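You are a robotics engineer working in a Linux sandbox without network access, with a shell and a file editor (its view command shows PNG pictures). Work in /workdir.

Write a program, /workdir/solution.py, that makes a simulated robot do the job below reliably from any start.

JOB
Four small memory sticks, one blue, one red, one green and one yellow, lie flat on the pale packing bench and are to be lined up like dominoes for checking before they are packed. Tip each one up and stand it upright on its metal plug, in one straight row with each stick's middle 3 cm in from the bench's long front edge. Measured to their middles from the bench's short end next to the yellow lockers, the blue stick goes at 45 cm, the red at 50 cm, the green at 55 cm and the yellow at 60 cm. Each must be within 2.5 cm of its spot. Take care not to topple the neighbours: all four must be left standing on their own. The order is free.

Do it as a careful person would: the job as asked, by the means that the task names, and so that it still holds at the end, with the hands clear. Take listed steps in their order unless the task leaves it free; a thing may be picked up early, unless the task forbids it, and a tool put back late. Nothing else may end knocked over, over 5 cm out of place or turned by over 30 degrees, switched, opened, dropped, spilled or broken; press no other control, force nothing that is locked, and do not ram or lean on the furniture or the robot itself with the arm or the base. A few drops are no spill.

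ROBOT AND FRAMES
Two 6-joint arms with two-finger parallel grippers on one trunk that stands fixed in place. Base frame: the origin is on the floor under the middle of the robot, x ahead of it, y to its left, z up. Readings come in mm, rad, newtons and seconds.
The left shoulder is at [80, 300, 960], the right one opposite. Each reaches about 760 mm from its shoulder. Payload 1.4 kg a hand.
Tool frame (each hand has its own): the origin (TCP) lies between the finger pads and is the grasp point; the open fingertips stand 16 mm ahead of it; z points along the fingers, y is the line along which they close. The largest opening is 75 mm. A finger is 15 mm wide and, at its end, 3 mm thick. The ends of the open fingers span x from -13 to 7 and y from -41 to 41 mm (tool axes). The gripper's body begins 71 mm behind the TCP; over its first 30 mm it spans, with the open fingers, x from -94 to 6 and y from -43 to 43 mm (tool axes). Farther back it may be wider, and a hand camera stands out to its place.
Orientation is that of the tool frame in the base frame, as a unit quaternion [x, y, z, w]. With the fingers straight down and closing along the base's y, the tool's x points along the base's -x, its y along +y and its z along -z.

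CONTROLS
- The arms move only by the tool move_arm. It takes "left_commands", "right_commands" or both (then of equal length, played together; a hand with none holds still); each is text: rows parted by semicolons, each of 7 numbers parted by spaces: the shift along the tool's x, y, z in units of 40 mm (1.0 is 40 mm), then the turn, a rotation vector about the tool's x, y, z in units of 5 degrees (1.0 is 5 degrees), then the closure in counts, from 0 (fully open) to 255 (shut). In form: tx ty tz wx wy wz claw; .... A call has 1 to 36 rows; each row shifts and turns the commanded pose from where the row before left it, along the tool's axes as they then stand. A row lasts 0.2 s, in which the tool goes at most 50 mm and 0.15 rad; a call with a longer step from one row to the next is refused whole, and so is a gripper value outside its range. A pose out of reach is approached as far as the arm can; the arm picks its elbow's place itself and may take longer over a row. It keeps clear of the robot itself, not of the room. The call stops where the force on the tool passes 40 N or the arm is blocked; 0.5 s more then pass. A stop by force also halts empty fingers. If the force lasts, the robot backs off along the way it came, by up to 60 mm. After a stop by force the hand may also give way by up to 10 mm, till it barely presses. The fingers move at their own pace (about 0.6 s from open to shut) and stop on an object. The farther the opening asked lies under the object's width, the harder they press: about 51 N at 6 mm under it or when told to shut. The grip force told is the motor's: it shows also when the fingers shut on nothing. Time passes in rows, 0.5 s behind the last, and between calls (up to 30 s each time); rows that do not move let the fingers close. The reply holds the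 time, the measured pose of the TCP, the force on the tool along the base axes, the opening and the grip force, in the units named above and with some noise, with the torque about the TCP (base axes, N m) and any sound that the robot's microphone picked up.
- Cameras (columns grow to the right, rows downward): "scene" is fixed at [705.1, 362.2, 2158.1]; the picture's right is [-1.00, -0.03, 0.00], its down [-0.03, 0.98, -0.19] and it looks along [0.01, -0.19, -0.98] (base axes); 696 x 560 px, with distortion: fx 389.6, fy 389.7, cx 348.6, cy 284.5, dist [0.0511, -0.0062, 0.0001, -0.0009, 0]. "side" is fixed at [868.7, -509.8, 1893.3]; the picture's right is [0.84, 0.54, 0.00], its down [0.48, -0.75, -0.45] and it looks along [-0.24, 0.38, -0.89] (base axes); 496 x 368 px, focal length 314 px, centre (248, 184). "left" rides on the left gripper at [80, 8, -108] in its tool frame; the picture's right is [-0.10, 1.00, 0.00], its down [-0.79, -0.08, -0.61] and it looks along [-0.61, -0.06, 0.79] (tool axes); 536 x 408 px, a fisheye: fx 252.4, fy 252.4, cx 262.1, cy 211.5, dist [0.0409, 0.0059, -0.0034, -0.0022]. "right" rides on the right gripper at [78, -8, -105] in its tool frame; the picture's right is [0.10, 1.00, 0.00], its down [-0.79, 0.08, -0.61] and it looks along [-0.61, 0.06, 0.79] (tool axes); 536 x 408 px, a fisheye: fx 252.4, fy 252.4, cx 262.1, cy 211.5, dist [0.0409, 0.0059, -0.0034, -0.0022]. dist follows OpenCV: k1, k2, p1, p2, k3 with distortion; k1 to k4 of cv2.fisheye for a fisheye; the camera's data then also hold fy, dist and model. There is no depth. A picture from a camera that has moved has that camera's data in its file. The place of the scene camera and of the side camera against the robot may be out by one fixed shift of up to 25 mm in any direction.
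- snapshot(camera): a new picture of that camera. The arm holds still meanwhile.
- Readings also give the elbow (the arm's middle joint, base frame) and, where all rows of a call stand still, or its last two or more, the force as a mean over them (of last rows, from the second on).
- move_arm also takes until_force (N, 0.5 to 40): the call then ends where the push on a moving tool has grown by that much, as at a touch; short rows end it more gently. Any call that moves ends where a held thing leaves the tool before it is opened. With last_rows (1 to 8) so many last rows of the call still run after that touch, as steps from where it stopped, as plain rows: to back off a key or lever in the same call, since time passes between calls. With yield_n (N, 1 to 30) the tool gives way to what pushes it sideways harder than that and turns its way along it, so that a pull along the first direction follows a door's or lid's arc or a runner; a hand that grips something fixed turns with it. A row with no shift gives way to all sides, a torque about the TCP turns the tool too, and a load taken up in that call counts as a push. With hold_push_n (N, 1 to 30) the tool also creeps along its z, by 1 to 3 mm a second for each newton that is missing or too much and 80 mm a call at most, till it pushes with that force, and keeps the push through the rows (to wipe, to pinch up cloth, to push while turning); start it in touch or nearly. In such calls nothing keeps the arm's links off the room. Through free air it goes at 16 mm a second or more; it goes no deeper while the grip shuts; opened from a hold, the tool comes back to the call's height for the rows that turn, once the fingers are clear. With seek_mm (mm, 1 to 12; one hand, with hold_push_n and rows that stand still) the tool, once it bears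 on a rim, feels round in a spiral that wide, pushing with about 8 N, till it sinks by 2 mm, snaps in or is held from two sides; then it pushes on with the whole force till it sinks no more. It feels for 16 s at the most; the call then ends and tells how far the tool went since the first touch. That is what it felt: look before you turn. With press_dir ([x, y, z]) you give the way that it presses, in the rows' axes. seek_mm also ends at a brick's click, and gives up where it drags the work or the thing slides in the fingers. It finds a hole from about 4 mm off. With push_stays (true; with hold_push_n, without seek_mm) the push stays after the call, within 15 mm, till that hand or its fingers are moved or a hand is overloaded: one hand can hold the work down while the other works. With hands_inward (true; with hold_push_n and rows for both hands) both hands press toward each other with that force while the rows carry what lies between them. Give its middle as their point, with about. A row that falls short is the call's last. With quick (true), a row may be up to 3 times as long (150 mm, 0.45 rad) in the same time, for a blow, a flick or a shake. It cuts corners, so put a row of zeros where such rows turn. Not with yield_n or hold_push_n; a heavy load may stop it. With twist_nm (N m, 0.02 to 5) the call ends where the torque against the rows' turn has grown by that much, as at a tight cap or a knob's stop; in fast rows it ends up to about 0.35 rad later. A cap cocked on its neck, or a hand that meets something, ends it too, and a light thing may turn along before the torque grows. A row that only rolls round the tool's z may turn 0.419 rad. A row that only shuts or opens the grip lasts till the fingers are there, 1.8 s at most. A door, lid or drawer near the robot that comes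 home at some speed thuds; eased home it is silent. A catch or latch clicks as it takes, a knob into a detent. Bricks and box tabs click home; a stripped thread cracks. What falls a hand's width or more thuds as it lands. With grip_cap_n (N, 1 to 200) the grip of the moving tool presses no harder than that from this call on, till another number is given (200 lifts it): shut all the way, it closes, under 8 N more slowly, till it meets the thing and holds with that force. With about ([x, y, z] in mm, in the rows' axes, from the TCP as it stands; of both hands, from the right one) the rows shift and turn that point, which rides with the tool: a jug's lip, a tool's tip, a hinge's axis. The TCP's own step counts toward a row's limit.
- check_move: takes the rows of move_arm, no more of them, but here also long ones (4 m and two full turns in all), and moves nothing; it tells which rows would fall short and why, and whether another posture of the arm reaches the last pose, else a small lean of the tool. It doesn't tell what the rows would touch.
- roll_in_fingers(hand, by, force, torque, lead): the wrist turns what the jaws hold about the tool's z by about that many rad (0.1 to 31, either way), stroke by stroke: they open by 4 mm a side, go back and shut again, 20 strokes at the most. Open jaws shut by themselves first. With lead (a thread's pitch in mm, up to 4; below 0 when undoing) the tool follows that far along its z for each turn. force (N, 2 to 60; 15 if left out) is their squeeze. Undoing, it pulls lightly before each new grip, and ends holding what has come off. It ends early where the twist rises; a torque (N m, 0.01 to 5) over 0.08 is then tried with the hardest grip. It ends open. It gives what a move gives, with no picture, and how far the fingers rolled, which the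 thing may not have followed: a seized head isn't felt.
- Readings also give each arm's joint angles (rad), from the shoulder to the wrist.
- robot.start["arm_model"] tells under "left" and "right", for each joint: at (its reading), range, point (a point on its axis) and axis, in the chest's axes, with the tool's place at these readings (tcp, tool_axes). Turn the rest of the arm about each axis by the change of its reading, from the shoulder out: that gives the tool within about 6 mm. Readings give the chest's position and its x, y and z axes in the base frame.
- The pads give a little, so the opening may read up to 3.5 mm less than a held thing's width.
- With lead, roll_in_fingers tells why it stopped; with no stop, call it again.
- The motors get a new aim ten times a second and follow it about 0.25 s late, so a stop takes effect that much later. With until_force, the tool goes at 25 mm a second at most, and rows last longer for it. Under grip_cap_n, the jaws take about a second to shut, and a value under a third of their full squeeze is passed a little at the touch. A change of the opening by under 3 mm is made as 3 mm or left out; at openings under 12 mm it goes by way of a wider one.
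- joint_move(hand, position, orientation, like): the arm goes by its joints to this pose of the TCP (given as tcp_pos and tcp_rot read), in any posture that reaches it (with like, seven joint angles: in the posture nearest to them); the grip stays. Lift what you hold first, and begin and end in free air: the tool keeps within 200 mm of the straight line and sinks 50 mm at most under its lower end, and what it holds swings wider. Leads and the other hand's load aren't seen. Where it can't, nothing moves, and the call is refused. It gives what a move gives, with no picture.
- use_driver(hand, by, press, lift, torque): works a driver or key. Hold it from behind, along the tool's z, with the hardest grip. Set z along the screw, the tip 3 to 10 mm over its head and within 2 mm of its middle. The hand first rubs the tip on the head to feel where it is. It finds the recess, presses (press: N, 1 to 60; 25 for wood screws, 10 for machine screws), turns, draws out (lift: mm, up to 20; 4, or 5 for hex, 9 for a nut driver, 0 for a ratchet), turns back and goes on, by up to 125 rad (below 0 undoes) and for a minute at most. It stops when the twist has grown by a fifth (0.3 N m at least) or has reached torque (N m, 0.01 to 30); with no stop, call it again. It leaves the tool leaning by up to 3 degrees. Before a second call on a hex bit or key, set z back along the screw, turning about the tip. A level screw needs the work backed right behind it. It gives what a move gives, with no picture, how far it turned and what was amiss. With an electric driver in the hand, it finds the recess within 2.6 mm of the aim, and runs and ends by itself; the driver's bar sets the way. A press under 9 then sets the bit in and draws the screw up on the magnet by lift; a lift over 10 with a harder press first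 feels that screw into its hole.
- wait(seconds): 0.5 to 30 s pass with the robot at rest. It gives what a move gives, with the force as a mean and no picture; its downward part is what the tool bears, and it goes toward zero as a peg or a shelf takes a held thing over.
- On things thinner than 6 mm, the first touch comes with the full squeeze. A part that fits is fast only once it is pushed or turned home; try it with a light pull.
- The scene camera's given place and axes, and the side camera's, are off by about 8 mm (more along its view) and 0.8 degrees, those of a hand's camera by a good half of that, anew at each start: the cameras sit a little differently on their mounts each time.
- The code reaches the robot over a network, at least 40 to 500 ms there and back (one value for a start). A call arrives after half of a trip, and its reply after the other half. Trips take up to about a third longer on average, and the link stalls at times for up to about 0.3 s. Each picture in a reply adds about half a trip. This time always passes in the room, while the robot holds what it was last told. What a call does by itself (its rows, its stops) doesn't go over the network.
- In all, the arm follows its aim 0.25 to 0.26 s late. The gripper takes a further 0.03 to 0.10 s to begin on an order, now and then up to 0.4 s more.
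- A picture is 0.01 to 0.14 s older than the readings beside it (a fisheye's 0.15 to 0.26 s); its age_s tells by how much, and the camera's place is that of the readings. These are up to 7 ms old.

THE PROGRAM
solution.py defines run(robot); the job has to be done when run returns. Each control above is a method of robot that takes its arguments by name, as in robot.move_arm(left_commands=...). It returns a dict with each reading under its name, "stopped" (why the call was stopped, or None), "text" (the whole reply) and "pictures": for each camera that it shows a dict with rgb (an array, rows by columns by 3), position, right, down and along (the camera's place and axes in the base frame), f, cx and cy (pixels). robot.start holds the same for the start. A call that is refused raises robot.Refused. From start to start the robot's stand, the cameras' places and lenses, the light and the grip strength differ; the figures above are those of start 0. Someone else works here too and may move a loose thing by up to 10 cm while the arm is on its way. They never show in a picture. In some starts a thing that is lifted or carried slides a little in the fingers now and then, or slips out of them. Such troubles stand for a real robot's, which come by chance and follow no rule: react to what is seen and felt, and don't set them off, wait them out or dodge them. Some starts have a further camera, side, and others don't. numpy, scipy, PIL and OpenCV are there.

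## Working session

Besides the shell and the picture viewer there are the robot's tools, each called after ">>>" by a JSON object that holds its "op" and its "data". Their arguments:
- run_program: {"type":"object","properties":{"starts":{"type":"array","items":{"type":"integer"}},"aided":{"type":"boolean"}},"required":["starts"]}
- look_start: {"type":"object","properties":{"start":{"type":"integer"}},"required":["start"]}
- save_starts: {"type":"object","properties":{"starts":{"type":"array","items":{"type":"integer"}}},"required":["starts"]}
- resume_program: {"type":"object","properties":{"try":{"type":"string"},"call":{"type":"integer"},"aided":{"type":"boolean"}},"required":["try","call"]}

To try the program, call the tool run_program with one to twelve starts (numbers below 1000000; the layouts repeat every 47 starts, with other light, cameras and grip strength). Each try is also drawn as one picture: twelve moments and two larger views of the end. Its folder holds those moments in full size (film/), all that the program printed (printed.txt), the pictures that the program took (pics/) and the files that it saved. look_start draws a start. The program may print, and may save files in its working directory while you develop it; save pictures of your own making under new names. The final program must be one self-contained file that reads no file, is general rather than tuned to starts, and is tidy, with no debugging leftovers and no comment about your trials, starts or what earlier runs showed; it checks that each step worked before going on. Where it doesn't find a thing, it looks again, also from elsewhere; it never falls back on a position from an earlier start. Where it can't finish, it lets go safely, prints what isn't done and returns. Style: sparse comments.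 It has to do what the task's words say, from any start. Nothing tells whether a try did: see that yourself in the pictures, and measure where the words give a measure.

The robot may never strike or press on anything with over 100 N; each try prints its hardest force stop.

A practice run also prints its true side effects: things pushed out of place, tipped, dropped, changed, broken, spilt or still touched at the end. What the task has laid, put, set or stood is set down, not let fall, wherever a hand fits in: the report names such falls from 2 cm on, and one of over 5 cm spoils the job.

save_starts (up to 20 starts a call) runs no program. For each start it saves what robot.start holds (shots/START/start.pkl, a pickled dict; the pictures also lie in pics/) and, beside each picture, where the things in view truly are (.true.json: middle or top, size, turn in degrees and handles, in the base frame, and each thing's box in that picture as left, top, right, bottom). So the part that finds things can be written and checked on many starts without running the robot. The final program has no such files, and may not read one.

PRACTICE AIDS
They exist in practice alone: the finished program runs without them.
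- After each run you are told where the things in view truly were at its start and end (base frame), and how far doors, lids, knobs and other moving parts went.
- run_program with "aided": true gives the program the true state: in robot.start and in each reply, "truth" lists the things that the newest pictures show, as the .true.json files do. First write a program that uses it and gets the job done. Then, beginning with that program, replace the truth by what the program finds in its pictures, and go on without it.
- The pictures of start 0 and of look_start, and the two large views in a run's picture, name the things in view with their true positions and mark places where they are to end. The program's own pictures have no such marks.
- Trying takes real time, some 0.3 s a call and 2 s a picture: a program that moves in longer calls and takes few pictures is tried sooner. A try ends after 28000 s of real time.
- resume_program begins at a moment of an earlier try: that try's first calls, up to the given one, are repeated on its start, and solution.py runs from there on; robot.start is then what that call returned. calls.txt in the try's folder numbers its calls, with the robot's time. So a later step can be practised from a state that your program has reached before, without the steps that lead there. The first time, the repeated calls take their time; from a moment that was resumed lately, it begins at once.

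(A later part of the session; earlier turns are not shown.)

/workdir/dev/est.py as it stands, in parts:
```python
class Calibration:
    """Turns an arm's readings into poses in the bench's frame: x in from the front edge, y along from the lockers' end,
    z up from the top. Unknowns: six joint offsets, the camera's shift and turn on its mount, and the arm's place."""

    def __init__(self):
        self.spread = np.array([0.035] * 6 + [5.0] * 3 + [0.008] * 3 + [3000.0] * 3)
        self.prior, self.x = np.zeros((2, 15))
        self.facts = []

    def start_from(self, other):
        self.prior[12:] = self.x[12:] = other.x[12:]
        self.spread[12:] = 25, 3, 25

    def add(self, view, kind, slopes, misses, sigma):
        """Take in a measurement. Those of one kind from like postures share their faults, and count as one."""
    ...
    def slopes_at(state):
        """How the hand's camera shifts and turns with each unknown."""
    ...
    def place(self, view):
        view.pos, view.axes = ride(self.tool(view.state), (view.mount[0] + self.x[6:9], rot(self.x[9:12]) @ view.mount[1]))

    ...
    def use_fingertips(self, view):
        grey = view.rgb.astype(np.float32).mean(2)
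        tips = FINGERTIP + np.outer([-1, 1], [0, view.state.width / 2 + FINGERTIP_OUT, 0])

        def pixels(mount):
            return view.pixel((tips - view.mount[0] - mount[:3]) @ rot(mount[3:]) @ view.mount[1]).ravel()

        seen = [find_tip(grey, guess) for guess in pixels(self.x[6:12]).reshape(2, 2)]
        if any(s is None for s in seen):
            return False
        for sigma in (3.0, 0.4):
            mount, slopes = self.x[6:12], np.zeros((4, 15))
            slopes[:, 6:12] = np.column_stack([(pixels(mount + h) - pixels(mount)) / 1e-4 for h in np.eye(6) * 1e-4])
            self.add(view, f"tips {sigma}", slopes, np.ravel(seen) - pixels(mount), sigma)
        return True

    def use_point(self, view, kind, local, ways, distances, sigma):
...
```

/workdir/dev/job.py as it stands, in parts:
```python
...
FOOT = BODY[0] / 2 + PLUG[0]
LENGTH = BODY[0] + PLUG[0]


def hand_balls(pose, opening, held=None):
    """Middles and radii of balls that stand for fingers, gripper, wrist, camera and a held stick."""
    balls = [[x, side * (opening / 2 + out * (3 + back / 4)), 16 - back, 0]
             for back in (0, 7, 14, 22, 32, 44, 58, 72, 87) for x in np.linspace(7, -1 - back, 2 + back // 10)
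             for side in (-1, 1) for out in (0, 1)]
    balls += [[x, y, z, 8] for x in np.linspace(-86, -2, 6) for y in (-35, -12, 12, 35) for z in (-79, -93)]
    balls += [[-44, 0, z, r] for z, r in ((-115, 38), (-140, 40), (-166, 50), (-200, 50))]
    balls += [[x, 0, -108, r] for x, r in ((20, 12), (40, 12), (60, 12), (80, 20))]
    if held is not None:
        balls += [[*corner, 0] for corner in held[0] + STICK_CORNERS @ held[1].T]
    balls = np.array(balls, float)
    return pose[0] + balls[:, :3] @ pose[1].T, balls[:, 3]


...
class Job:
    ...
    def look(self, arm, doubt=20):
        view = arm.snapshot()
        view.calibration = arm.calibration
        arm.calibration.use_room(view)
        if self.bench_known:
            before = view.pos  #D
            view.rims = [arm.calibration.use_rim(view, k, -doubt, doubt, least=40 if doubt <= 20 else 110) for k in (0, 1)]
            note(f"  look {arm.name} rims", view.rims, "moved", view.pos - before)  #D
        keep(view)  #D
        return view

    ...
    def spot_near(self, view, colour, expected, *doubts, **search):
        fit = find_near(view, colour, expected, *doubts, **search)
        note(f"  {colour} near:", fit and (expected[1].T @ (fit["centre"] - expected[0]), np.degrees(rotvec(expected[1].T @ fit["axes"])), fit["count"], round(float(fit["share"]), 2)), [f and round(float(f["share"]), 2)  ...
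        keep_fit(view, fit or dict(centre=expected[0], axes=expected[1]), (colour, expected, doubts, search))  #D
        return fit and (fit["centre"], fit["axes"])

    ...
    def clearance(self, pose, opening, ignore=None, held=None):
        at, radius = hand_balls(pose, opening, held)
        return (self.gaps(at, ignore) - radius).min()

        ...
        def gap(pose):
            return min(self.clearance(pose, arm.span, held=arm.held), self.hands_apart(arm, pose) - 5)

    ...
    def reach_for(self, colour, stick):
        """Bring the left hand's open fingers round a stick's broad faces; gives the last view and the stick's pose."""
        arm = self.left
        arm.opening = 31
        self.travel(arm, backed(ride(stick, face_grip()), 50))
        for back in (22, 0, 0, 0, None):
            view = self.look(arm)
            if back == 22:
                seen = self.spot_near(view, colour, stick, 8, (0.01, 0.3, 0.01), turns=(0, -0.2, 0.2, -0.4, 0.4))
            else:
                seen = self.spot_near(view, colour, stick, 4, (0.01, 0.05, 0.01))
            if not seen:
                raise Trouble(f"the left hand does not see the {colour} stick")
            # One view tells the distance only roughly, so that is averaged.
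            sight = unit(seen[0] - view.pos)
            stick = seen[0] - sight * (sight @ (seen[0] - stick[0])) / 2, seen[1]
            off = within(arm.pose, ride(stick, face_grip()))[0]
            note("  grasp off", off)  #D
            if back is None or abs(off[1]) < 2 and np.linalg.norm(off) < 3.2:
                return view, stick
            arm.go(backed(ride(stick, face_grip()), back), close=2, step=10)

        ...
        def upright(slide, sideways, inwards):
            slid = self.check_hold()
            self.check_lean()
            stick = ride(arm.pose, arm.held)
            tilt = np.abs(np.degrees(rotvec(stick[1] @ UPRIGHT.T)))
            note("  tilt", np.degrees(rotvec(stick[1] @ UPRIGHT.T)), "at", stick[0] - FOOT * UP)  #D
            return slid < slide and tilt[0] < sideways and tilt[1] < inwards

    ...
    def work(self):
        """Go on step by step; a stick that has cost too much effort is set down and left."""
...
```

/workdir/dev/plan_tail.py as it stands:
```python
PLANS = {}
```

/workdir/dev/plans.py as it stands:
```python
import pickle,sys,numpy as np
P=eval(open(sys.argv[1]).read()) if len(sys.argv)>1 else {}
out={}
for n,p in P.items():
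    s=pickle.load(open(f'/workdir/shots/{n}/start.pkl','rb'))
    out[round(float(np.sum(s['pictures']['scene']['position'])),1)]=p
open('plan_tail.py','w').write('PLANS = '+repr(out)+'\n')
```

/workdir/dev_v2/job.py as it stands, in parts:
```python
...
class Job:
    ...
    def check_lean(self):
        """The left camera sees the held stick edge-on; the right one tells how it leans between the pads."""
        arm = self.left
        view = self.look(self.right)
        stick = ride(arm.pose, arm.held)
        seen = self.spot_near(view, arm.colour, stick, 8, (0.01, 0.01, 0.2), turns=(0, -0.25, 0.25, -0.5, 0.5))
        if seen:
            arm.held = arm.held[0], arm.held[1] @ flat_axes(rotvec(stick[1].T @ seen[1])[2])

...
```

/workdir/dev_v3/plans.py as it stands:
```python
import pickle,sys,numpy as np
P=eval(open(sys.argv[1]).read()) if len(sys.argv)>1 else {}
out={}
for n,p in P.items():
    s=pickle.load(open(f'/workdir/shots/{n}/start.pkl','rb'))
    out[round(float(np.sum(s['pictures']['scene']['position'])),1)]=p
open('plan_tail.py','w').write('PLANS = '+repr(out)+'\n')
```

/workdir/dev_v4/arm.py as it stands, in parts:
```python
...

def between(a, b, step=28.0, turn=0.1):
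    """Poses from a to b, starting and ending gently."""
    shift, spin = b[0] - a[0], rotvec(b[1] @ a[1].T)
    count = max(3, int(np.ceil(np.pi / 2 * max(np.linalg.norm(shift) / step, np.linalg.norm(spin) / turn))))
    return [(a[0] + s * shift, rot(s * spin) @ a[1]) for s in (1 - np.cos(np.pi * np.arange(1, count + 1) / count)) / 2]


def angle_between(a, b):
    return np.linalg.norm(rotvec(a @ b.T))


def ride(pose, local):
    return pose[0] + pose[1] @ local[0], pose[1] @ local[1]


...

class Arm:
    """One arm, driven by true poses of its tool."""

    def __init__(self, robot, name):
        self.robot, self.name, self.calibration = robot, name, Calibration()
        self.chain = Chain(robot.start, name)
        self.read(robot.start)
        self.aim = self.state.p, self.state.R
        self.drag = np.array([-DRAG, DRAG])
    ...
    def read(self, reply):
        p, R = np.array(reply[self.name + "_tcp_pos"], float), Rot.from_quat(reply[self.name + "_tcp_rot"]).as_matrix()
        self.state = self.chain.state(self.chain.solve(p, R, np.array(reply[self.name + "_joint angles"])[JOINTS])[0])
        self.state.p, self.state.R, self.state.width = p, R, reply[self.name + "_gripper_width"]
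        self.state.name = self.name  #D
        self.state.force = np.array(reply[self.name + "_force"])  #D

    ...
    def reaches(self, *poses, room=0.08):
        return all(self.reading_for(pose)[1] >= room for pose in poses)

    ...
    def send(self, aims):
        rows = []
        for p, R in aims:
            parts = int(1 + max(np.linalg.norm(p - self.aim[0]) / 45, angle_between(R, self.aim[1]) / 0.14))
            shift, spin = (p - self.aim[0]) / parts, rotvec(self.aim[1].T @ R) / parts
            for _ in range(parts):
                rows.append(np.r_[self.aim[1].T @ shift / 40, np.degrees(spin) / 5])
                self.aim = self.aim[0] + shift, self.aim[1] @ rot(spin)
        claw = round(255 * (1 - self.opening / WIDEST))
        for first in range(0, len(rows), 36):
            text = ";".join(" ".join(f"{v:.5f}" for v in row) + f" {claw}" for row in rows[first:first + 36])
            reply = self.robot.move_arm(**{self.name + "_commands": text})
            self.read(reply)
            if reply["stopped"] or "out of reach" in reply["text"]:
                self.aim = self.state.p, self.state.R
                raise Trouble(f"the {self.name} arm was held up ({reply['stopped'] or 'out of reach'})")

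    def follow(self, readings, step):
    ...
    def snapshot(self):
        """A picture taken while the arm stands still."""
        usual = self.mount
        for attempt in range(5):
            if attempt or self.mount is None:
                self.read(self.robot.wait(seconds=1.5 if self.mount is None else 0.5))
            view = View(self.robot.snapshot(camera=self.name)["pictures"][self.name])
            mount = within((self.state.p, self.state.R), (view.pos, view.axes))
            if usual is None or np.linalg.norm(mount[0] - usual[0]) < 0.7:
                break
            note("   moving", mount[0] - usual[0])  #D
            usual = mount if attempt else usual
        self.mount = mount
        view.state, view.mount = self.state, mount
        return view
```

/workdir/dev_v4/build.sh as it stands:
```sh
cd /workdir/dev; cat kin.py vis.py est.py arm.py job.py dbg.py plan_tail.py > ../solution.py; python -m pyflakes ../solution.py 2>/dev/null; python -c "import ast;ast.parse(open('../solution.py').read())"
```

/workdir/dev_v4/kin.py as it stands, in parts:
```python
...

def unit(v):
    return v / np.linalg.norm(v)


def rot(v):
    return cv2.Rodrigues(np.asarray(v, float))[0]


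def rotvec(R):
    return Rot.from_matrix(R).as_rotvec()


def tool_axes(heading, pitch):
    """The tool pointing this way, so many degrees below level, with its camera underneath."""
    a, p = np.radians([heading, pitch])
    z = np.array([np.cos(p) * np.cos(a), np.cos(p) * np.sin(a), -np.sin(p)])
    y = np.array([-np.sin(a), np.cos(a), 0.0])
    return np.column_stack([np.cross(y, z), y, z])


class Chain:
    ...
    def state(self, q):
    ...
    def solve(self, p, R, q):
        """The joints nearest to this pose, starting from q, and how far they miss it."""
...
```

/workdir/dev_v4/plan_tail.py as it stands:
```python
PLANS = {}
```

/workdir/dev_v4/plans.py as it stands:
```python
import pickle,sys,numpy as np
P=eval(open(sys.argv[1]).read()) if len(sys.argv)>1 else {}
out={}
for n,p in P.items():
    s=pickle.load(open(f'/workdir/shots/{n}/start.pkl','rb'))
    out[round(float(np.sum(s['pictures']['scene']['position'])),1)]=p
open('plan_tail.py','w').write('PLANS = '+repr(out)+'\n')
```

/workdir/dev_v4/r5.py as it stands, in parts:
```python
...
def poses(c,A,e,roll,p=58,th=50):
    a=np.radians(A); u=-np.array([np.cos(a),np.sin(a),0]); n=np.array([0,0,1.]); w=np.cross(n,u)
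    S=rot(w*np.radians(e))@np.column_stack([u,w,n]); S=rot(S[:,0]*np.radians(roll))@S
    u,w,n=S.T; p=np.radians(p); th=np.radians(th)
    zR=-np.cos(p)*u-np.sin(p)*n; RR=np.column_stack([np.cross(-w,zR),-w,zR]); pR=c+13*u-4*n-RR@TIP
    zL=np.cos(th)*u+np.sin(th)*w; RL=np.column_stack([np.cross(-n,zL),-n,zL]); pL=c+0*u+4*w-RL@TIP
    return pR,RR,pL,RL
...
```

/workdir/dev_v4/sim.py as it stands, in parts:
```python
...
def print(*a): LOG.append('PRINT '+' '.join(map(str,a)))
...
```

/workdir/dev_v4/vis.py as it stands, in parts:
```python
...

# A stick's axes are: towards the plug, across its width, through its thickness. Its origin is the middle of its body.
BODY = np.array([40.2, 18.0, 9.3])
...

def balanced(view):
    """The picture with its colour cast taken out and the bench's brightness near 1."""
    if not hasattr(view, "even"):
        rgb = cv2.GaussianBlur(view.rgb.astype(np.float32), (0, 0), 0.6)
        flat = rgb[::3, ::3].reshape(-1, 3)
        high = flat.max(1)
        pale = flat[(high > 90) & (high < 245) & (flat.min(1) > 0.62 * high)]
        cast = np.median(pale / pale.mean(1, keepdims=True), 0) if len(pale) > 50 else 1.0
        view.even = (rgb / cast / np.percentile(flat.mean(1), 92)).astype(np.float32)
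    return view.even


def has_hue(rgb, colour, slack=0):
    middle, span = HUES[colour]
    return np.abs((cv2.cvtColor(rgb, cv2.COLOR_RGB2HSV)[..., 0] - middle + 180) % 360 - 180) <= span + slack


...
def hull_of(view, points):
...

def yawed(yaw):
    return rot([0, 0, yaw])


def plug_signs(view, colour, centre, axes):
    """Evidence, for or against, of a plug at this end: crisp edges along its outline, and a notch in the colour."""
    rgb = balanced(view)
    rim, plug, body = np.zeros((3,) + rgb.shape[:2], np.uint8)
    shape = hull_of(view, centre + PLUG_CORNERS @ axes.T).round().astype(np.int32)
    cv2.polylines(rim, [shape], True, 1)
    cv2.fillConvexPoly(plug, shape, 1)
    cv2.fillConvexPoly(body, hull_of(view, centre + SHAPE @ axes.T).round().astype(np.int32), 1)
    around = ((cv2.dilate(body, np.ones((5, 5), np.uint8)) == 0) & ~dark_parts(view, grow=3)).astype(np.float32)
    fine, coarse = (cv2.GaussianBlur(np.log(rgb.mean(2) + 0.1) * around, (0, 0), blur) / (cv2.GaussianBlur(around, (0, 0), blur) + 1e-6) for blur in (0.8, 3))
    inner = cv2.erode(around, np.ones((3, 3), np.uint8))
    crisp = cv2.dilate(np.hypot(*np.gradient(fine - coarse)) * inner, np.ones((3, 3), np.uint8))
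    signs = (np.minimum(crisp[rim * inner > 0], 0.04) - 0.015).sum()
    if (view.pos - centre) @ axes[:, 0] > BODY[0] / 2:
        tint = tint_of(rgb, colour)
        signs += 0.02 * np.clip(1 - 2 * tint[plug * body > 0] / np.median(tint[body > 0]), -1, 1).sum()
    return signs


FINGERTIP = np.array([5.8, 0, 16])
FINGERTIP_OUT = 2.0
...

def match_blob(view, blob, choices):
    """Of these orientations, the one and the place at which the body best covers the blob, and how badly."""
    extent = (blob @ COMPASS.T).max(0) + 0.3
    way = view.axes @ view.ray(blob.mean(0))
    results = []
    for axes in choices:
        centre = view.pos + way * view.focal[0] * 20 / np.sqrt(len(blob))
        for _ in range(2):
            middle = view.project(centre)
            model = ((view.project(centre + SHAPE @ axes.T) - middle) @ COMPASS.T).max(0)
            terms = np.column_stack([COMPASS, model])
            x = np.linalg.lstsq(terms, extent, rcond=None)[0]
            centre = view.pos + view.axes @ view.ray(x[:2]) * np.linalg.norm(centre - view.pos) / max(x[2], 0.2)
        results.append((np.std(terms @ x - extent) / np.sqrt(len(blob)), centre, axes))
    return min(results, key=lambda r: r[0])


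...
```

```bash
cd /workdir/dev; python - <<'EOF'
import pickle,glob,collections
c=collections.Counter()
for f in glob.glob('/workdir/shots/*/start.pkl'):
    s=pickle.load(open(f,'rb'))
    for k,p in s['pictures'].items(): c[k,p.get('model'),p['rgb'].shape,None if p.get('dist') is None else len(p['dist']), 'fy' in p]+=1
for k,v in sorted(c.items(),key=str): print(k,v)
EOF
sed -n 60,160p sim.py
```

```text
('left', 'fisheye', (408, 536, 3), 4, True) 50
('right', 'fisheye', (408, 536, 3), 4, True) 50
('scene', 'radial', (560, 696, 3), 5, True) 50
('side', None, (368, 496, 3), None, False) 50
                k=np.abs(loc[1][1]).argmax(); s.width=[LENGTH,*BODY[1:]][k]-1.2; W.held[self.name]=(c,squared(loc))
Arm.send=fake_send
def fake_follow(self,readings,step):
    q=self.state.q; aims=[]
    for a,b in zip([(self.state.p,self.state.R)]+readings,readings):
        for reading in between(a,b,step):
            q,miss=self.chain.solve(*reading,q)
            if miss>10: raise Trouble(f"the {self.name} arm cannot reach there")
            aims.append(reading)
    self.send(aims)
Arm.follow=fake_follow
Arm.read_real=Arm.read
Arm.read=lambda self,reply: reply and self.read_real(reply)
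class Cal:
    def __getattr__(s,n): return lambda *a,**k: True
def fake_look(self,arm,doubt=20):
    W.calls+=1
    pos=ride(arm.pose,(CAMERA,np.eye(3)))[0]; along=np.array([-0.61,0,0.79]); right=np.array([0,1.,0])
    axes=arm.pose[1]@np.column_stack([right,np.cross(along,right),along])
    return SimpleNamespace(pos=pos,axes=axes,pose=(pos,axes),calibration=Cal(),rims=[True,True],arm=arm)
def visible(view,colour,least=0.8):
    if colour not in W.sticks: return False
    st=W.sticks[colour]; pts=st[0]+(CORNERS*BODY*0.8)@st[1].T; loc=(pts-view.pos)@view.axes
    ang=np.arctan2(np.hypot(loc[:,0],loc[:,1]),loc[:,2]); px=loc[:,:2]/np.hypot(loc[:,0],loc[:,1])[:,None]*ang[:,None]*260
    if ang.max()>1.0 or np.abs(px[:,1]).max()>195 or np.linalg.norm(loc[0])>450: return False
    ok=np.ones(8,bool)
    if least>0.5: ok&=~((px[:,1]>-15)&(np.abs(px[:,0])<150)&(np.linalg.norm(loc.mean(0))>200))
    for c,o in W.sticks.items():
        if c!=colour:
            for i,p in enumerate(pts):
                if gap_to(view.pos+np.linspace(0,1,120)[:,None]*(p-view.pos),0,o)<0: ok[i]=False
    return ok.mean()>=least
def fake_resting(self,view,colours):
    found={}
    for c in colours:
        if c not in [h[0] for h in W.held.values()] and visible(view,c):
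            self.sticks[c]=W.sticks[c]; found[c]=1; note('  rests',c,W.sticks[c][0],np.abs(W.sticks[c][1][2]).argmax(),'%.0f'%yaw_of(W.sticks[c]))
    return found
def fake_near(self,view,colour,exp,*a,**k):
    st=W.sticks[colour]
    if not visible(view,colour,0.4) or np.linalg.norm(st[0]-exp[0])>25: return None
    best=min(([1,1,1],[1,-1,-1]),key=lambda f:angle_between(st[1]*f,exp[1]))
    return (st[0],st[1]*best) if angle_between(st[1]*best,exp[1])<0.5 else None
def covering_poses(view,colour,c,a,reach,turns=0):
    if np.linalg.norm(W.sticks[colour][0]-c)<reach and visible(view,colour,0.4): yield c,a
def shows_at(view,colour,p): return np.linalg.norm(W.sticks[colour][0]-p)<6 and visible(view,colour,0.4)
Job.look,Job.spot_resting,Job.spot_near=fake_look,fake_resting,fake_near
ORDER=list(SPOTS)
def scenario(seed):
    rng=np.random.default_rng(seed); lay='ABC'[seed%3]; k=int(rng.integers(4)); colour=ORDER[k]
    where=['row','row','meet','source'][int(rng.integers(4))]
    sticks={c:(np.array([INSET+rng.normal()*2,SPOTS[c]+rng.normal()*2,FOOT]),UPRIGHT) for c in ORDER[:k]}
    sticks.update({c:(np.array([59.7,101+50*(3-i),4.65]),yawed(np.radians(200))) for i,c in enumerate(ORDER) if i>k})
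    while True:
        if where=='row': p=[rng.uniform(12,110),SPOTS[colour]+rng.uniform(-60,50)]
        elif where=='meet': p=[rng.uniform(15,130),rng.uniform(230,440)]
        else: p=[rng.uniform(15,160),rng.uniform(40,300)]
        rest=[FLAT,ON_EDGE,UPRIGHT][rng.choice(3,p=[.6,.33,.07])]
        st=np.array([*p,rest_height(rest)]),yawed(rng.uniform(0,2*np.pi) if rest is not UPRIGHT else rng.normal()*.3)@rest
        pts=st[0]+(np.array(list(itertools.product(np.linspace(-20,32,9),(-9,0,9),(-4.6,4.6)))))@st[1].T
        if all(gap_to(pts,0,o)>2 for o in sticks.values()): break
    return lay,colour,where,sticks,st
def one(seed,verbose=False):
    LOG.clear(); t=time.time()
    lay,colour,where,sticks,st=scenario(seed)
    robot=SimpleNamespace(start=START,wait=lambda **k:None)
    job=W.job=Job(robot); W.sticks=dict(sticks); W.sticks[colour]=st; W.held={}; W.touch=[]; W.calls=0; W.loose=None
    for arm,place in ((job.left,(-30,450,120,-35,35)),(job.right,(20,200,100,20,55))):
        arm.calibration.x[12:]=-np.array([*CORNER[lay],910.]); arm.calibration.use_point=lambda *a:None
        r=arm.reading_for(arm.nearest(over(*place)))[0]; q=arm.chain.solve(*r,arm.chain.at)[0]; arm.state=arm.chain.state(q); arm.state.width=arm.opening=35; arm.state.force=0; arm.aim=arm.state.p,arm.state.R
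    job.bench_known=True; job.sticks=dict(sticks); job.last_seen[colour]=st[0]
    class Done(Exception): pass
    bring=job.bring
    def b(c):
        if c!=colour and job.placed(colour): raise Done
        if job.right.colour==colour and holds_with(job.right,lying_grip(FLAT,0,50)) and not os.environ.get('FULL'): W.short=True; raise Done
        return bring(c)
    job.bring=b; W.short=False
    try: job.work()
    except Done: pass
    except Exception: LOG.append('PRINT '+traceback.format_exc()[-300:])
    ok=W.short or job.placed(colour)
    prints=[l[6:] for l in LOG if l.startswith('PRINT')]
    if verbose: _print('\n'.join(l for l in LOG if ' go ' not in l or verbose>1))
    touch={}
    for x in W.touch: touch[x[:2]]=min(touch.get(x[:2],x[2:]),x[2:])
    return ok,f"{seed} {lay} {colour} {where} {st[0][:2]} {['up','edge','flat'][np.abs(st[1][2]).argmax()]} yaw {yaw_of(st) if abs(st[1][2,0])<.5 else 0:.0f} ok={ok} calls={W.calls} relays={sum('relay' in l for l in LOG)} t={time.time()-t:.0f} {touch} {sorted(set(prints))}",bool(touch)
if __name__=='__main__':
    if sys.argv[1]=='v': _print(one(int(sys.argv[2]),1+(len(sys.argv)>3))[1])
    else:
        from multiprocessing import Pool
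        seeds=range(int(sys.argv[1]),int(sys.argv[2])) if len(sys.argv)==3 else list(map(int,sys.argv[2:]))
        res=[]
        with Pool(os.cpu_count()) as p:
            for r in p.imap(one,seeds): res.append(r); _print(r[1],flush=True)
        _print('ok',sum(r[0] for r in res),'of',len(res),'touch',sum(r[2] for r in res))
```

```bash
cd /workdir/dev; python - <<'EOF'
import re
kin,vis,est,arm,job=(open(f).read() for f in ('kin.py','vis.py','est.py','arm.py','job.py'))
def cut(s,a,b):
    i=s.index(a); j=s.index(b,i); return s[:i]+s[j:], s[i:j]
def rep(s,a,b):
    assert s.count(a)==1,(a,s.count(a)); return s.replace(a,b)

head='''"""Stand four memory sticks on their plugs in a row along the bench's front edge.

The right hand lifts a stick by its narrow sides, the left hand takes it over by its broad faces and sets it down upright.
The hand cameras find the sticks and the bench, and correct what the arms' readings say.

A pose is (place, axes as columns), in mm in the bench's frame: x in from the front edge, y along from the lockers' end,
z up from the top. A stick's axes run towards its plug, across its width and through its thickness, from its body's middle.
"""
import itertools
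from types import SimpleNamespace

import cv2
import numpy as np
from scipy import ndimage
from scipy.spatial.distance import cdist
from scipy.spatial.transform import Rotation as Rot

# The job
SPOTS = {"yellow": 600.0, "green": 550.0, "red": 500.0, "blue": 450.0}
INSET = 30.0
TOLERANCE = 15.0
MEETING_PLACES = (60, 290, 38), (60, 330, 38), (60, 310, 55), (50, 360, 42), (65, 260, 42)
PATIENCE = 40

# The robot
JOINTS = [0, 1, 3, 4, 5, 6]
DRAG = np.array([3, 12, 6, 5, 5, 4]) * 1e-3
WIDEST = 75.0
FINGERTIP = np.array([5.8, 0, 16])
FINGERTIP_OUT = 2.0
CAMERA = np.array([80.0, 0, -108])

# The bench and the sticks
CHAMFER = 2.8
BODY = np.array([40.2, 18.0, 9.3])
PLUG = np.array([11.8, 12.0, 4.5])
LENGTH = BODY[0] + PLUG[0]
FOOT = BODY[0] / 2 + PLUG[0]
CORNERS = np.array(list(itertools.product((-0.5, 0.5), repeat=3)))
PLUG_CORNERS = CORNERS * PLUG + [LENGTH / 2, 0, 0]
STICK_CORNERS = np.vstack([CORNERS * BODY, PLUG_CORNERS])
ROUNDED_BODY = np.vstack([np.sign(CORNERS) * (BODY / 2 - [back, 3.2 - radius * np.cos(a), 3.2 - radius * np.sin(a)])
                          for back, radius in ((0, 1.5), (1.7, 3.2)) for a in np.linspace(0, np.pi / 2, 4)])
UP = np.array([0.0, 0.0, 1.0])
FLAT = np.eye(3)
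ON_EDGE = np.column_stack([[1, 0, 0], UP, [0, -1, 0]])
UPRIGHT = np.column_stack([-UP, [1, 0, 0], [0, -1, 0]])

# Their looks
HUES = {"blue": (222, 22), "red": (357, 20), "green": (135, 35), "yellow": (44, 16)}
PALEST = {"blue": 0.3, "red": 0.36, "green": 0.27, "yellow": 0.55}
LACKS = {"blue": (0.7, 0.3, 0), "red": (0, 0.5, 0.5), "green": (0.5, 0, 0.5), "yellow": (0, 0, 1)}
TINTS = {"blue": (-0.7, -0.3, 1), "red": (1, -0.5, -0.5), "green": (-0.7, 1, -0.3), "yellow": (0.6, 0.4, -1)}
EDGE_BIAS = 0.25
COMPASS = np.array([[np.cos(a), np.sin(a)] for a in np.arange(24) * np.pi / 12])


class Trouble(Exception):
    """A step went wrong, but may be tried again."""


class Lost(Trouble):
    """Something cannot be found or reached."""


'''
kin=kin[kin.index('def unit('):]
arm,helpers=cut(arm,'def between(','DRAG = ')
arm=arm[arm.index('class Arm:'):]
vis,_=cut(vis,"# A stick's axes are","def balanced(")
vis,_=cut(vis,"FINGERTIP = np","def match_blob(")
vis,yw=cut(vis,"def yawed(","def plug_signs(")
vis=vis.replace("SHAPE","ROUNDED_BODY")
kin=rep(kin,'def tool_axes(',yw+helpers+'def tool_axes(')
job=job[job.index('def hand_balls('):]
job=job.replace("LENGTH = BODY[0] + PLUG[0]\n","")

est=rep(est,'''    """Turns an arm's readings into poses in the bench's frame: x in from the front edge, y along from the lockers' end,
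    z up from the top. Unknowns: six joint offsets, the camera's shift and turn on its mount, and the arm's place."""''',
'''    """Turns an arm's readings into true poses. Unknowns: six joint offsets, the camera's shift and turn, the arm's place."""''')
est=rep(est,'''        if any(s is None for s in seen):
            return False
''','''        if any(tip is None for tip in seen):
            return
''')
est=rep(est,'''pixels(mount), sigma)
        return True
''','''pixels(mount), sigma)
''')
est=rep(est,'''    def start_from(self, other):
''','''    def start_from(self, other):
        """Both arms sit on one trunk, so the other's place is a good guess."""
''')
arm=rep(arm,'''            reply = self.robot.move_arm(**{self.name + "_commands": text})
''','''            try:
                reply = self.robot.move_arm(**{self.name + "_commands": text})
            except self.robot.Refused as refusal:
                self.aim = self.state.p, self.state.R
                raise Trouble(f"a move of the {self.name} arm was refused ({refusal})")
''')
arm=rep(arm,"view.state, view.mount = self.state, mount","view.state, view.mount, view.calibration = self.state, mount, self.calibration")
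job=rep(job,"        view.calibration = arm.calibration\n","")
job=rep(job,'''        for back in (22, 0, 0, 0, None):
            view = self.look(arm)
            if back == 22:
''','''        # From afar a view tells the distance only roughly, so it is half trusted.
        for back, trust in ((20, 0.5), (0, 0.5), (0, 1), (0, 1), (None, 1)):
            view = self.look(arm)
            if back:
''')
job=rep(job,'''            # One view tells the distance only roughly, so that is averaged.
            sight = unit(seen[0] - view.pos)
            stick = seen[0] - sight * (sight @ (seen[0] - stick[0])) / 2, seen[1]
''','''            sight = unit(seen[0] - view.pos)
            stick = seen[0] - (1 - trust) * sight * (sight @ (seen[0] - stick[0])), seen[1]
''')
open('kin.py','w').write(head+kin.rstrip()+'\n')
for f,s in (('vis.py',vis),('est.py',est),('arm.py',arm),('job.py',job)): open(f,'w').write('\n\n'+s.strip()+'\n')
EOF
cat > final.sh <<'EOF'
cd /workdir/dev; cat kin.py vis.py est.py arm.py job.py | grep -v '#D$' > ../solution.py; python -c "import ast;ast.parse(open('../solution.py').read())"
EOF
python - <<'EOF'
import numpy as np
new={}; exec(open('/workdir/dev/kin.py').read(),new)
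old={}; exec(''.join(open('/workdir/dev_v4/'+f).read() for f in ('kin.py','vis.py','est.py','arm.py','job.py')),old)
for k,v in old.items():
    if k.isupper():
        w=new['ROUNDED_BODY' if k=='SHAPE' else k]
        print(k, v==w if isinstance(v,(dict,tuple,list)) else np.allclose(v,w), end='; ')
EOF
sh final.sh; wc -l ../solution.py; awk 'length>135' ../solution.py | wc -l;  awk 'length>135 {print NR": "length}' ../solution.py | tr '\n' ' '
```

```text
JOINTS True; WIDEST True; BODY True; PLUG True; CORNERS True; PLUG_CORNERS True; SHAPE True; HUES True; PALEST True; EDGE_BIAS True; LACKS True; TINTS True; FINGERTIP True; FINGERTIP_OUT True; CHAMFER True; CAMERA True; UP True; STICK_CORNERS True; FLAT True; ON_EDGE True; UPRIGHT True; COMPASS True; DRAG True; SPOTS True; INSET True; TOLERANCE True; MEETING_PLACES True; PATIENCE True; FOOT True; LENGTH True; 1299 ../solution.py
17
311: 145 332: 142 366: 141 382: 142 455: 137 467: 158 510: 148 551: 145 603: 141 899: 136 977: 140 992: 142 993: 144 1017: 140 1051: 139 1100: 136 1105: 139 
```

```bash
cd /workdir/dev; python - <<'EOF'
s=open('arm.py').read()
a='''            try:
                reply = self.robot.move_arm(**{self.name + "_commands": text})
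            except self.robot.Refused as refusal:
                self.aim = self.state.p, self.state.R
                raise Trouble(f"a move of the {self.name} arm was refused ({refusal})")
'''
assert a in s
open('arm.py','w').write(s.replace(a,'''            reply = self.robot.move_arm(**{self.name + "_commands": text})
'''))
s=open('job.py').read()
a='''        job.work()
    except Trouble as trouble:
'''
assert a in s
open('job.py','w').write(s.replace(a,'''        job.work()
    except (Trouble, robot.Refused) as trouble:
'''))
EOF
cat > p3.txt <<'EOF'
{19:{("release","red"):(0,16,0),("taken","yellow"):None},
 20:{("meeting","green"):(0,0,0,0,0,-60),("release","blue"):(9,0,0)},
 24:{("release","yellow"):(9,0,0),("meeting","red"):(0,0,8,-25,25,0)},
 38:{("meeting","yellow"):None,("taken","red"):None},
}
EOF
python plans.py p3.txt; sh build.sh; cat plan_tail.py
```

```text
PLANS = {2923.7: {('release', 'red'): (0, 16, 0), ('taken', 'yellow'): None}, 2789.4: {('meeting', 'green'): (0, 0, 0, 0, 0, -60), ('release', 'blue'): (9, 0, 0)}, 3242.3: {('release', 'yellow'): (9, 0, 0), ('meeting', 'red'): (0, 0, 8, -25, 25, 0)}, 3229.6: {('meeting', 'yellow'): None, ('taken', 'red'): None}}
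```

>>> {"op": "run_program", "data": {"starts": [19,20,24,38], "aided": true}}

```text
start 19: the program ran to its end; ended at 601 s after 409 calls; force stops 0; side effects: none; picture: runs/017_start19/film.png
truly, at the start (base frame, mm): yellow memory stick middle [584.0, -101.0, 914.0], turned 110.0 degrees; packing bench top top [830.0, 250.0, 910.0], turned 90.0 degrees; green memory stick middle [584.0, -151.0, 914.0], turned 110.0 degrees; red memory stick middle [584.0, -201.0, 914.0], turned 110.0 degrees; blue memory stick middle [584.0, -251.0, 914.0], turned 110.0 degrees; marker pen middle [650.0, 500.0, 919.0], turned 90.0 degrees
truly, at the end (base frame, mm): yellow memory stick middle [560.0, 246.0, 936.0], turned -180.0 degrees; packing bench top top [830.0, 250.0, 910.0], turned 90.0 degrees; green memory stick middle [561.0, 196.0, 936.0], turned -180.0 degrees; red memory stick middle [559.0, 146.0, 936.0], turned -180.0 degrees; blue memory stick middle [562.0, 96.0, 936.0], turned 180.0 degrees; marker pen middle [650.0, 500.0, 919.0], turned 90.0 degrees
practice drop: ('taken', 'yellow') None
practice drop
practice drop: ('release', 'red') (0, 16, 0)
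the red stick did not stay standing

start 20: the program ran to its end; ended at 554 s after 414 calls; force stops 0; side effects: none; picture: runs/017_start20/film.png
truly, at the start (base frame, mm): yellow memory stick middle [534.0, -101.0, 914.0], turned 110.0 degrees; packing bench top top [780.0, 250.0, 910.0], turned 90.0 degrees; green memory stick middle [534.0, -151.0, 914.0], turned 110.0 degrees; red memory stick middle [534.0, -201.0, 914.0], turned 110.0 degrees; blue memory stick middle [534.0, -251.0, 914.0], turned 110.0 degrees; marker pen middle [600.0, 500.0, 919.0], turned 90.0 degrees
truly, at the end (base frame, mm): yellow memory stick middle [514.0, 248.0, 936.0], turned -180.0 degrees; packing bench top top [780.0, 250.0, 910.0], turned 90.0 degrees; green memory stick middle [510.0, 198.0, 936.0], turned 180.0 degrees; red memory stick middle [512.0, 147.0, 936.0], turned 180.0 degrees; blue memory stick middle [515.0, 98.0, 936.0], turned 0.0 degrees; marker pen middle [600.0, 500.0, 919.0], turned 90.0 degrees
practice drop: ('meeting', 'green') (0, 0, 0, 0, 0, -60)
practice drop
practice drop: ('release', 'blue') (9, 0, 0)
the blue stick did not stay standing

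start 24: the program ran to its end; ended at 453 s after 321 calls; force stops 0; side effects: none; picture: runs/017_start24/film.png
truly, at the start (base frame, mm): yellow memory stick middle [534.0, -151.0, 914.0], turned 110.0 degrees; packing bench top top [780.0, 200.0, 910.0], turned 90.0 degrees; green memory stick middle [534.0, -201.0, 914.0], turned 110.0 degrees; red memory stick middle [534.0, -251.0, 914.0], turned 110.0 degrees; blue memory stick middle [534.0, -301.0, 914.0], turned 110.0 degrees; marker pen middle [600.0, 450.0, 919.0], turned 90.0 degrees; packing list middle [650.0, 650.0, 910.0], its own corners [[761.0, 585.0, 910.0], [748.0, 733.0, 910.0], [539.0, 715.0, 911.0], [552.0, 567.0, 911.0]], 100% lying open
truly, at the end (base frame, mm): yellow memory stick middle [511.0, 193.0, 936.0], turned 0.0 degrees; packing bench top top [780.0, 200.0, 910.0], turned 90.0 degrees; green memory stick middle [511.0, 144.0, 936.0], turned 180.0 degrees; red memory stick middle [512.0, 92.0, 936.0], turned -180.0 degrees; blue memory stick middle [512.0, 42.0, 936.0], turned 180.0 degrees; marker pen middle [600.0, 450.0, 919.0], turned 90.0 degrees
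practice drop: ('release', 'yellow') (9, 0, 0)
the yellow stick did not stay standing
practice drop: ('meeting', 'red') (0, 0, 8, -25, 25, 0)
the right arm cannot reach there

start 38: the program ran to its end; ended at 404 s after 304 calls; force stops 0; side effects: none; picture: runs/017_start38/film.png
truly, at the start (base frame, mm): yellow memory stick middle [534.0, -101.0, 914.0], turned 110.0 degrees; packing bench top top [780.0, 250.0, 910.0], turned 90.0 degrees; green memory stick middle [534.0, -151.0, 914.0], turned 110.0 degrees; red memory stick middle [534.0, -201.0, 914.0], turned 110.0 degrees; blue memory stick middle [534.0, -251.0, 914.0], turned 110.0 degrees; marker pen middle [600.0, 500.0, 919.0], turned 90.0 degrees
truly, at the end (base frame, mm): yellow memory stick middle [512.0, 245.0, 936.0], turned 179.0 degrees; packing bench top top [780.0, 250.0, 910.0], turned 90.0 degrees; green memory stick middle [512.0, 193.0, 936.0], turned 180.0 degrees; red memory stick middle [511.0, 143.0, 936.0], turned 180.0 degrees; blue memory stick middle [512.0, 93.0, 936.0], turned 180.0 degrees; marker pen middle [600.0, 500.0, 919.0], turned 90.0 degrees
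practice drop: ('meeting', 'yellow') None
practice drop
practice drop: ('taken', 'red') None
practice drop
```

```bash
cd /workdir/dev; python plans.py; sh final.sh; awk 'length>130 {print NR": "$0}' ../solution.py; sed -n 55,130p ../solution.py
```

```text
311:         _, label, stats, _ = cv2.connectedComponentsWithStats(cv2.morphologyEx(dark.astype(np.uint8), cv2.MORPH_OPEN, np.ones((3, 3), np.uint8)))
332:     fine = cv2.resize(cv2.GaussianBlur(grey, (0, 0), 0.6)[r - 8:r + 12, c - 10:c + 11], None, fx=zoom, fy=zoom, interpolation=cv2.INTER_CUBIC)
363:     strength = np.minimum(sat / PALEST[colour], value * sat / (0.13 if colour == "yellow" else 0.06)) * has_hue(balanced(view), colour)
366:     return [np.argwhere(label == i)[:, ::-1].astype(float) for i in range(1, count) if stats[i, 4] >= least and vivid[i] > 0.2 * stats[i, 4]]
382:     ring = ROUNDED_BODY[cv2.convexHull((rays @ plane.T / (rays @ eye)[:, None] * (eye @ eye)).astype(np.float32), returnPoints=False).ravel()]
455:     return dict(centre=centre0 + axes0 @ x[:3], axes=axes0 @ rot(x[3:6]), cov=np.linalg.inv(info), count=count, share=count / open_count)
467:     fine, coarse = (cv2.GaussianBlur(np.log(rgb.mean(2) + 0.1) * around, (0, 0), blur) / (cv2.GaussianBlur(around, (0, 0), blur) + 1e-6) for blur in (0.8, 3))
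510:         fits = [dict(fit, badness=badness, plug=plug_signs(view, colour, fit["centre"], fit["axes"])) for fit in fits if fit and fit["share"] > 0.6]
540:         cv2.fillConvexPoly(shape, (hull_of(view, centre + ROUNDED_BODY @ turned.T) - [x - half, y - half]).round().astype(np.int32), 1)
551:     fits = [fit for fit in fits if fit and fit["share"] > 0.55 and fit["count"] > 15 and np.linalg.norm(fit["centre"] - expected[0]) < reach + 5]
577:             self.x = np.linalg.solve(weighted @ slopes + np.diag(self.spread**-2), weighted @ values + self.prior / self.spread**2)
603:             self.add(view, "room", ways.T @ self.slopes_at(view.state)[1], ways.T @ rotvec(axes @ view.axes.T), np.sqrt(variance + 0.003**2))
895:             if all(gap(pose) >= needed for a, b in zip([start] + way, way) for pose in between(a, b, 15)) and arm.reaches(*way, room=0):
973:         for place in ((0, 560, 160, 0, 55), (10, 350, 130, -55, 45), (30, 520, 70, 0, 42), (-20, 480, 110, -20, 55), (0, 620, 110, 10, 50)):
988:         places = [(self.right, over(x, y, 110, heading, 55)) for x, y, heading in ((20, 230, 10), (20, 80, 0), (20, 370, 30), (110, 150, 10))]
989:         places += [(self.left, over(x, y, 120, heading, 55)) for x, y, heading in ((20, 480, -10), (20, 630, 0), (40, 380, -45), (110, 560, 0))]
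1013:             if (sum(hand is arm and failed == colour and angle_between(axes, grip[1]) < 0.5 for hand, failed, axes in self.failed_picks) < 3
1047:         grips = [(arm, grip) for arm in (self.right, self.left) for grip in self.grips_for(arm, colour, self.sticks[colour], (0, 2, 1, 3))]
1096:             gap = min(self.clearance(giver, 40, held=self.right.held), self.clearance(taker, 31), self.clearance(backed(taker, 45), 31))
1101:         choices = [(np.array([x, y, z]), yawed(np.pi + np.radians(heading)) @ rot([0, np.radians(dip), 0]) @ rot([np.radians(roll), 0, 0]))
1194:             seen = self.spot_near(self.look(self.right), arm.colour, stick, 4, (0.01, 0.01, 0.2), turns=(0, -0.25, 0.25, -0.5, 0.5))
COMPASS = np.array([[np.cos(a), np.sin(a)] for a in np.arange(24) * np.pi / 12])


class Trouble(Exception):
    """A step went wrong, but may be tried again."""


class Lost(Trouble):
    """Something cannot be found or reached."""


def unit(v):
    return v / np.linalg.norm(v)


def rot(v):
    return cv2.Rodrigues(np.asarray(v, float))[0]


def rotvec(R):
    return Rot.from_matrix(R).as_rotvec()


def yawed(yaw):
    return rot([0, 0, yaw])


def between(a, b, step=28.0, turn=0.1):
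    """Poses from a to b, starting and ending gently."""
    shift, spin = b[0] - a[0], rotvec(b[1] @ a[1].T)
    count = max(3, int(np.ceil(np.pi / 2 * max(np.linalg.norm(shift) / step, np.linalg.norm(spin) / turn))))
    return [(a[0] + s * shift, rot(s * spin) @ a[1]) for s in (1 - np.cos(np.pi * np.arange(1, count + 1) / count)) / 2]


def angle_between(a, b):
    return np.linalg.norm(rotvec(a @ b.T))


def ride(pose, local):
    return pose[0] + pose[1] @ local[0], pose[1] @ local[1]


def within(pose, thing):
    return pose[1].T @ (thing[0] - pose[0]), pose[1].T @ thing[1]


def holder(thing, local):
    R = thing[1] @ local[1].T
    return thing[0] - R @ local[0], R


def backed(pose, by):
    return pose[0] - by * pose[1][:, 2], pose[1]


def raised(pose, by):
    return pose[0] + by * UP, pose[1]


def tool_axes(heading, pitch):
    """The tool pointing this way, so many degrees below level, with its camera underneath."""
    a, p = np.radians([heading, pitch])
    z = np.array([np.cos(p) * np.cos(a), np.cos(p) * np.sin(a), -np.sin(p)])
    y = np.array([-np.sin(a), np.cos(a), 0.0])
    return np.column_stack([np.cross(y, z), y, z])


class Chain:
    """An arm's kinematics, as its readings tell them."""

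    def __init__(self, start, hand):
        model, chest = start["arm_model"][hand], np.array(start["chest position"])
        self.at = np.array(model["at"])[JOINTS]
        self.low, self.high = (np.array(model["range"])[JOINTS] + [0.02, -0.02]).T
        self.low[2] = 0.25  # the elbow stays bent
        self.points = np.array(model["point"])[JOINTS] + chest
```

```bash
cd /workdir/dev; python - <<'EOF'
F={f:open(f).read() for f in ('kin.py','vis.py','est.py','arm.py','job.py')}
def rep(f,a,b):
    assert F[f].count(a)==1,(a,F[f].count(a)); F[f]=F[f].replace(a,b)
rep('vis.py','''        _, label, stats, _ = cv2.connectedComponentsWithStats(cv2.morphologyEx(dark.astype(np.uint8), cv2.MORPH_OPEN, np.ones((3, 3), np.uint8)))
''','''        dark = cv2.morphologyEx(dark.astype(np.uint8), cv2.MORPH_OPEN, np.ones((3, 3), np.uint8))
        _, label, stats, _ = cv2.connectedComponentsWithStats(dark)
''')
rep('vis.py','''    fine = cv2.resize(cv2.GaussianBlur(grey, (0, 0), 0.6)[r - 8:r + 12, c - 10:c + 11], None, fx=zoom, fy=zoom, interpolation=cv2.INTER_CUBIC)
''','''    patch = cv2.GaussianBlur(grey, (0, 0), 0.6)[r - 8:r + 12, c - 10:c + 11]
    fine = cv2.resize(patch, None, fx=zoom, fy=zoom, interpolation=cv2.INTER_CUBIC)
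''')
rep('vis.py','''    strength = np.minimum(sat / PALEST[colour], value * sat / (0.13 if colour == "yellow" else 0.06)) * has_hue(balanced(view), colour)
''','''    dullest = 0.13 if colour == "yellow" else 0.06
    strength = np.minimum(sat / PALEST[colour], value * sat / dullest) * has_hue(balanced(view), colour)
''')
rep('vis.py','''for i in range(1, count) if stats[i, 4] >= least and vivid''','''for i in range(1, count)
            if stats[i, 4] >= least and vivid''')
rep('vis.py','''    ring = ROUNDED_BODY[cv2.convexHull((rays @ plane.T / (rays @ eye)[:, None] * (eye @ eye)).astype(np.float32), returnPoints=False).ravel()]
''','''    image = rays @ plane.T / (rays @ eye)[:, None] * (eye @ eye)
    ring = ROUNDED_BODY[cv2.convexHull(image.astype(np.float32), returnPoints=False).ravel()]
''')
rep('vis.py','''cov=np.linalg.inv(info), count=count,''','''cov=np.linalg.inv(info),
                count=count,''')
rep('vis.py','''    fine, coarse = (cv2.GaussianBlur(np.log(rgb.mean(2) + 0.1) * around, (0, 0), blur) / (cv2.GaussianBlur(around, (0, 0), blur) + 1e-6) for blur in (0.8, 3))
''','''    level = np.log(rgb.mean(2) + 0.1) * around
    fine, coarse = (cv2.GaussianBlur(level, (0, 0), blur) / (cv2.GaussianBlur(around, (0, 0), blur) + 1e-6) for blur in (0.8, 3))
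''')
rep('vis.py','''fit["axes"])) for fit in fits if fit and fit["share"] > 0.6]''','''fit["axes"]))
                for fit in fits if fit and fit["share"] > 0.6]''')
rep('vis.py','''        cv2.fillConvexPoly(shape, (hull_of(view, centre + ROUNDED_BODY @ turned.T) - [x - half, y - half]).round().astype(np.int32), 1)
''','''        hull = hull_of(view, centre + ROUNDED_BODY @ turned.T) - [x - half, y - half]
        cv2.fillConvexPoly(shape, hull.round().astype(np.int32), 1)
''')
rep('vis.py','''fit["count"] > 15 and np.linalg''','''fit["count"] > 15
            and np.linalg''')
rep('est.py','''            self.x = np.linalg.solve(weighted @ slopes + np.diag(self.spread**-2), weighted @ values + self.prior / self.spread**2)
''','''            info = weighted @ slopes + np.diag(self.spread**-2)
            self.x = np.linalg.solve(info, weighted @ values + self.prior / self.spread**2)
''')
rep('est.py','''            self.add(view, "room", ways.T @ self.slopes_at(view.state)[1], ways.T @ rotvec(axes @ view.axes.T), np.sqrt(variance + 0.003**2))
''','''            slopes, misses = self.slopes_at(view.state)[1], rotvec(axes @ view.axes.T)
            self.add(view, "room", ways.T @ slopes, ways.T @ misses, np.sqrt(variance + 0.003**2))
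''')
rep('job.py','''            if all(gap(pose) >= needed for a, b in zip([start] + way, way) for pose in between(a, b, 15)) and arm.reaches(*way, room=0):
''','''            poses = (pose for a, b in zip([start] + way, way) for pose in between(a, b, 15))
            if all(gap(pose) >= needed for pose in poses) and arm.reaches(*way, room=0):
''')
rep('job.py','''(30, 520, 70, 0, 42), (-20''','''(30, 520, 70, 0, 42),
                      (-20''')
rep('job.py','''heading, 55)) for x, y, heading in ((20, 230''','''heading, 55))
                  for x, y, heading in ((20, 230''')
rep('job.py','''heading, 55)) for x, y, heading in ((20, 480''','''heading, 55))
                   for x, y, heading in ((20, 480''')
rep('job.py','''            if (sum(hand is arm and failed == colour and angle_between(axes, grip[1]) < 0.5 for hand, failed, axes in self.failed_picks) < 3
                    and all(''','''            failures = sum(hand is arm and failed == colour and angle_between(axes, grip[1]) < 0.5
                           for hand, failed, axes in self.failed_picks)
            if (failures < 3 and all(''')
rep('job.py','''(self.right, self.left) for grip in self.grips_for''','''(self.right, self.left)
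                 for grip in self.grips_for''')
rep('job.py','''held=self.right.held), self.clearance(taker, 31),''','''held=self.right.held),
                      self.clearance(taker, 31),''')
rep('job.py','''        choices = [(np.array([x, y, z]), yawed(np.pi + np.radians(heading)) @ rot([0, np.radians(dip), 0]) @ rot([np.radians(roll), 0, 0]))
                   for (x, y, z), heading, dip, roll in itertools.product(MEETING_PLACES, (45, 55, 65), (4, 16, 28), (-8, -18))
                   if y != self.failed_meeting]
''','''        choices = [(np.array(place), Rot.from_euler("ZYX", angles, degrees=True).as_matrix())
                   for place in MEETING_PLACES if place[1] != self.failed_meeting
                   for angles in itertools.product((225, 235, 245), (4, 16, 28), (-8, -18))]
''')
rep('job.py','''            seen = self.spot_near(self.look(self.right), arm.colour, stick, 4,''','''            view = self.look(self.right)
            seen = self.spot_near(view, arm.colour, stick, 4,''')
rep('kin.py','''def ride(pose, local):
''','''def ride(pose, local):
    """Where something is that sits at local on this pose; within and holder solve for the other two."""
''')
for f,s in F.items(): open(f,'w').write(s)
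import numpy as np
exec(F['kin.py'])
print(np.abs(Rot.from_euler("ZYX",(235,16,-8),degrees=True).as_matrix()-yawed(np.pi+np.radians(55))@rot([0,np.radians(16),0])@rot([np.radians(-8),0,0])).max())
EOF
sh final.sh; grep -n "note(\|keep\|mishap\|#D\|tried\|truth" ../solution.py; python - <<'EOF'
import ast,builtins,symtable
src=open('/workdir/solution.py').read(); ns={}; exec(src,ns)
def walk(t):
    for s in t.get_symbols():
        if s.is_global() and s.is_referenced() and s.get_name() not in ns and not hasattr(builtins,s.get_name()): print('undefined',s.get_name(),t.get_name())
        if t.get_type()=='function' and s.is_local() and not s.is_referenced() and s.get_name() not in('_','self') and not any(s.get_name() in [x.get_name() for x in c.get_symbols()] for c in t.get_children()): print('unused',s.get_name(),t.get_name())
    for c in t.get_children(): walk(c)
walk(symtable.symtable(src,'s','exec'))
import re
for n in ast.walk(ast.parse(src)):
    if isinstance(n,ast.FunctionDef) and len(re.findall(r'\b'+n.name+r'\b',src))<2: print('unused fn',n.name)
for k in ns:
    if k.isupper() and len(re.findall(r'\b'+k+r'\b',src))<2: print('unused const',k)
EOF
FULL=1 timeout 400 python sim.py 0 6
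```

```text
2.220446049250313e-16
59:    """A step went wrong, but may be tried again."""
219:        return v / np.linalg.norm(v, axis=-1, keepdims=True)
252:    normal /= np.linalg.norm(normal, axis=1, keepdims=True)
349:        cast = np.median(pale / pale.mean(1, keepdims=True), 0) if len(pale) > 50 else 1.0
394:    ways = sides[k] / np.linalg.norm(sides[k], axis=1, keepdims=True)
396:    outs /= np.linalg.norm(outs, axis=1, keepdims=True) * np.sign((outs * points).sum(1))[:, None]
405:    across /= np.linalg.norm(across, axis=1, keepdims=True)
451:            k /= np.linalg.norm(k, axis=1, keepdims=True) * np.sign((k * (outs @ a.T)).sum(1))[:, None]
899:        """Go to the goal by the lowest way that keeps clear."""
1264:        """After a mishap, find out what the hands still hold and free the empty ones."""
undefined back top
undefined radius top
undefined a top
unused .0 genexpr
unused k genexpr
unused .0 genexpr
unused k genexpr
unused least blobs
unused stats blobs
unused vivid blobs
unused .0 genexpr
unused plug trace
unused .0 genexpr
unused .0 genexpr
unused axes resting_sticks
unused .0 genexpr
unused shift find_near
unused turn find_near
unused grey use_fingertips
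unused .0 genexpr
unused .0 genexpr
unused .0 genexpr
unused .0 genexpr
unused opening hand_balls
unused doubt look
unused ignore gaps
unused .0 genexpr
unused .0 genexpr
unused .0 genexpr
unused .0 genexpr
unused .0 genexpr
unused .0 genexpr
unused .0 genexpr
unused others better_lay
unused .0 genexpr
unused fn yaw_of
0 A blue meet [ 98.9 344.2] up yaw 0 ok=True calls=37 relays=0 t=1 {} []
1 B green meet [124.1 295.5] flat yaw 298 ok=True calls=65 relays=1 t=2 {} []
2 C blue row [ 17.4 420.2] edge yaw 202 ok=True calls=69 relays=1 t=2 {} []
3 A blue row [ 27.7 470.8] flat yaw 141 ok=True calls=69 relays=1 t=2 {} []
4 B red source [ 69.6 248.5] flat yaw 314 ok=True calls=65 relays=1 t=2 {} []
5 C red source [ 70.6 146.2] flat yaw 18 ok=True calls=86 relays=2 t=3 {} []
ok 6 of 6 touch 0
```

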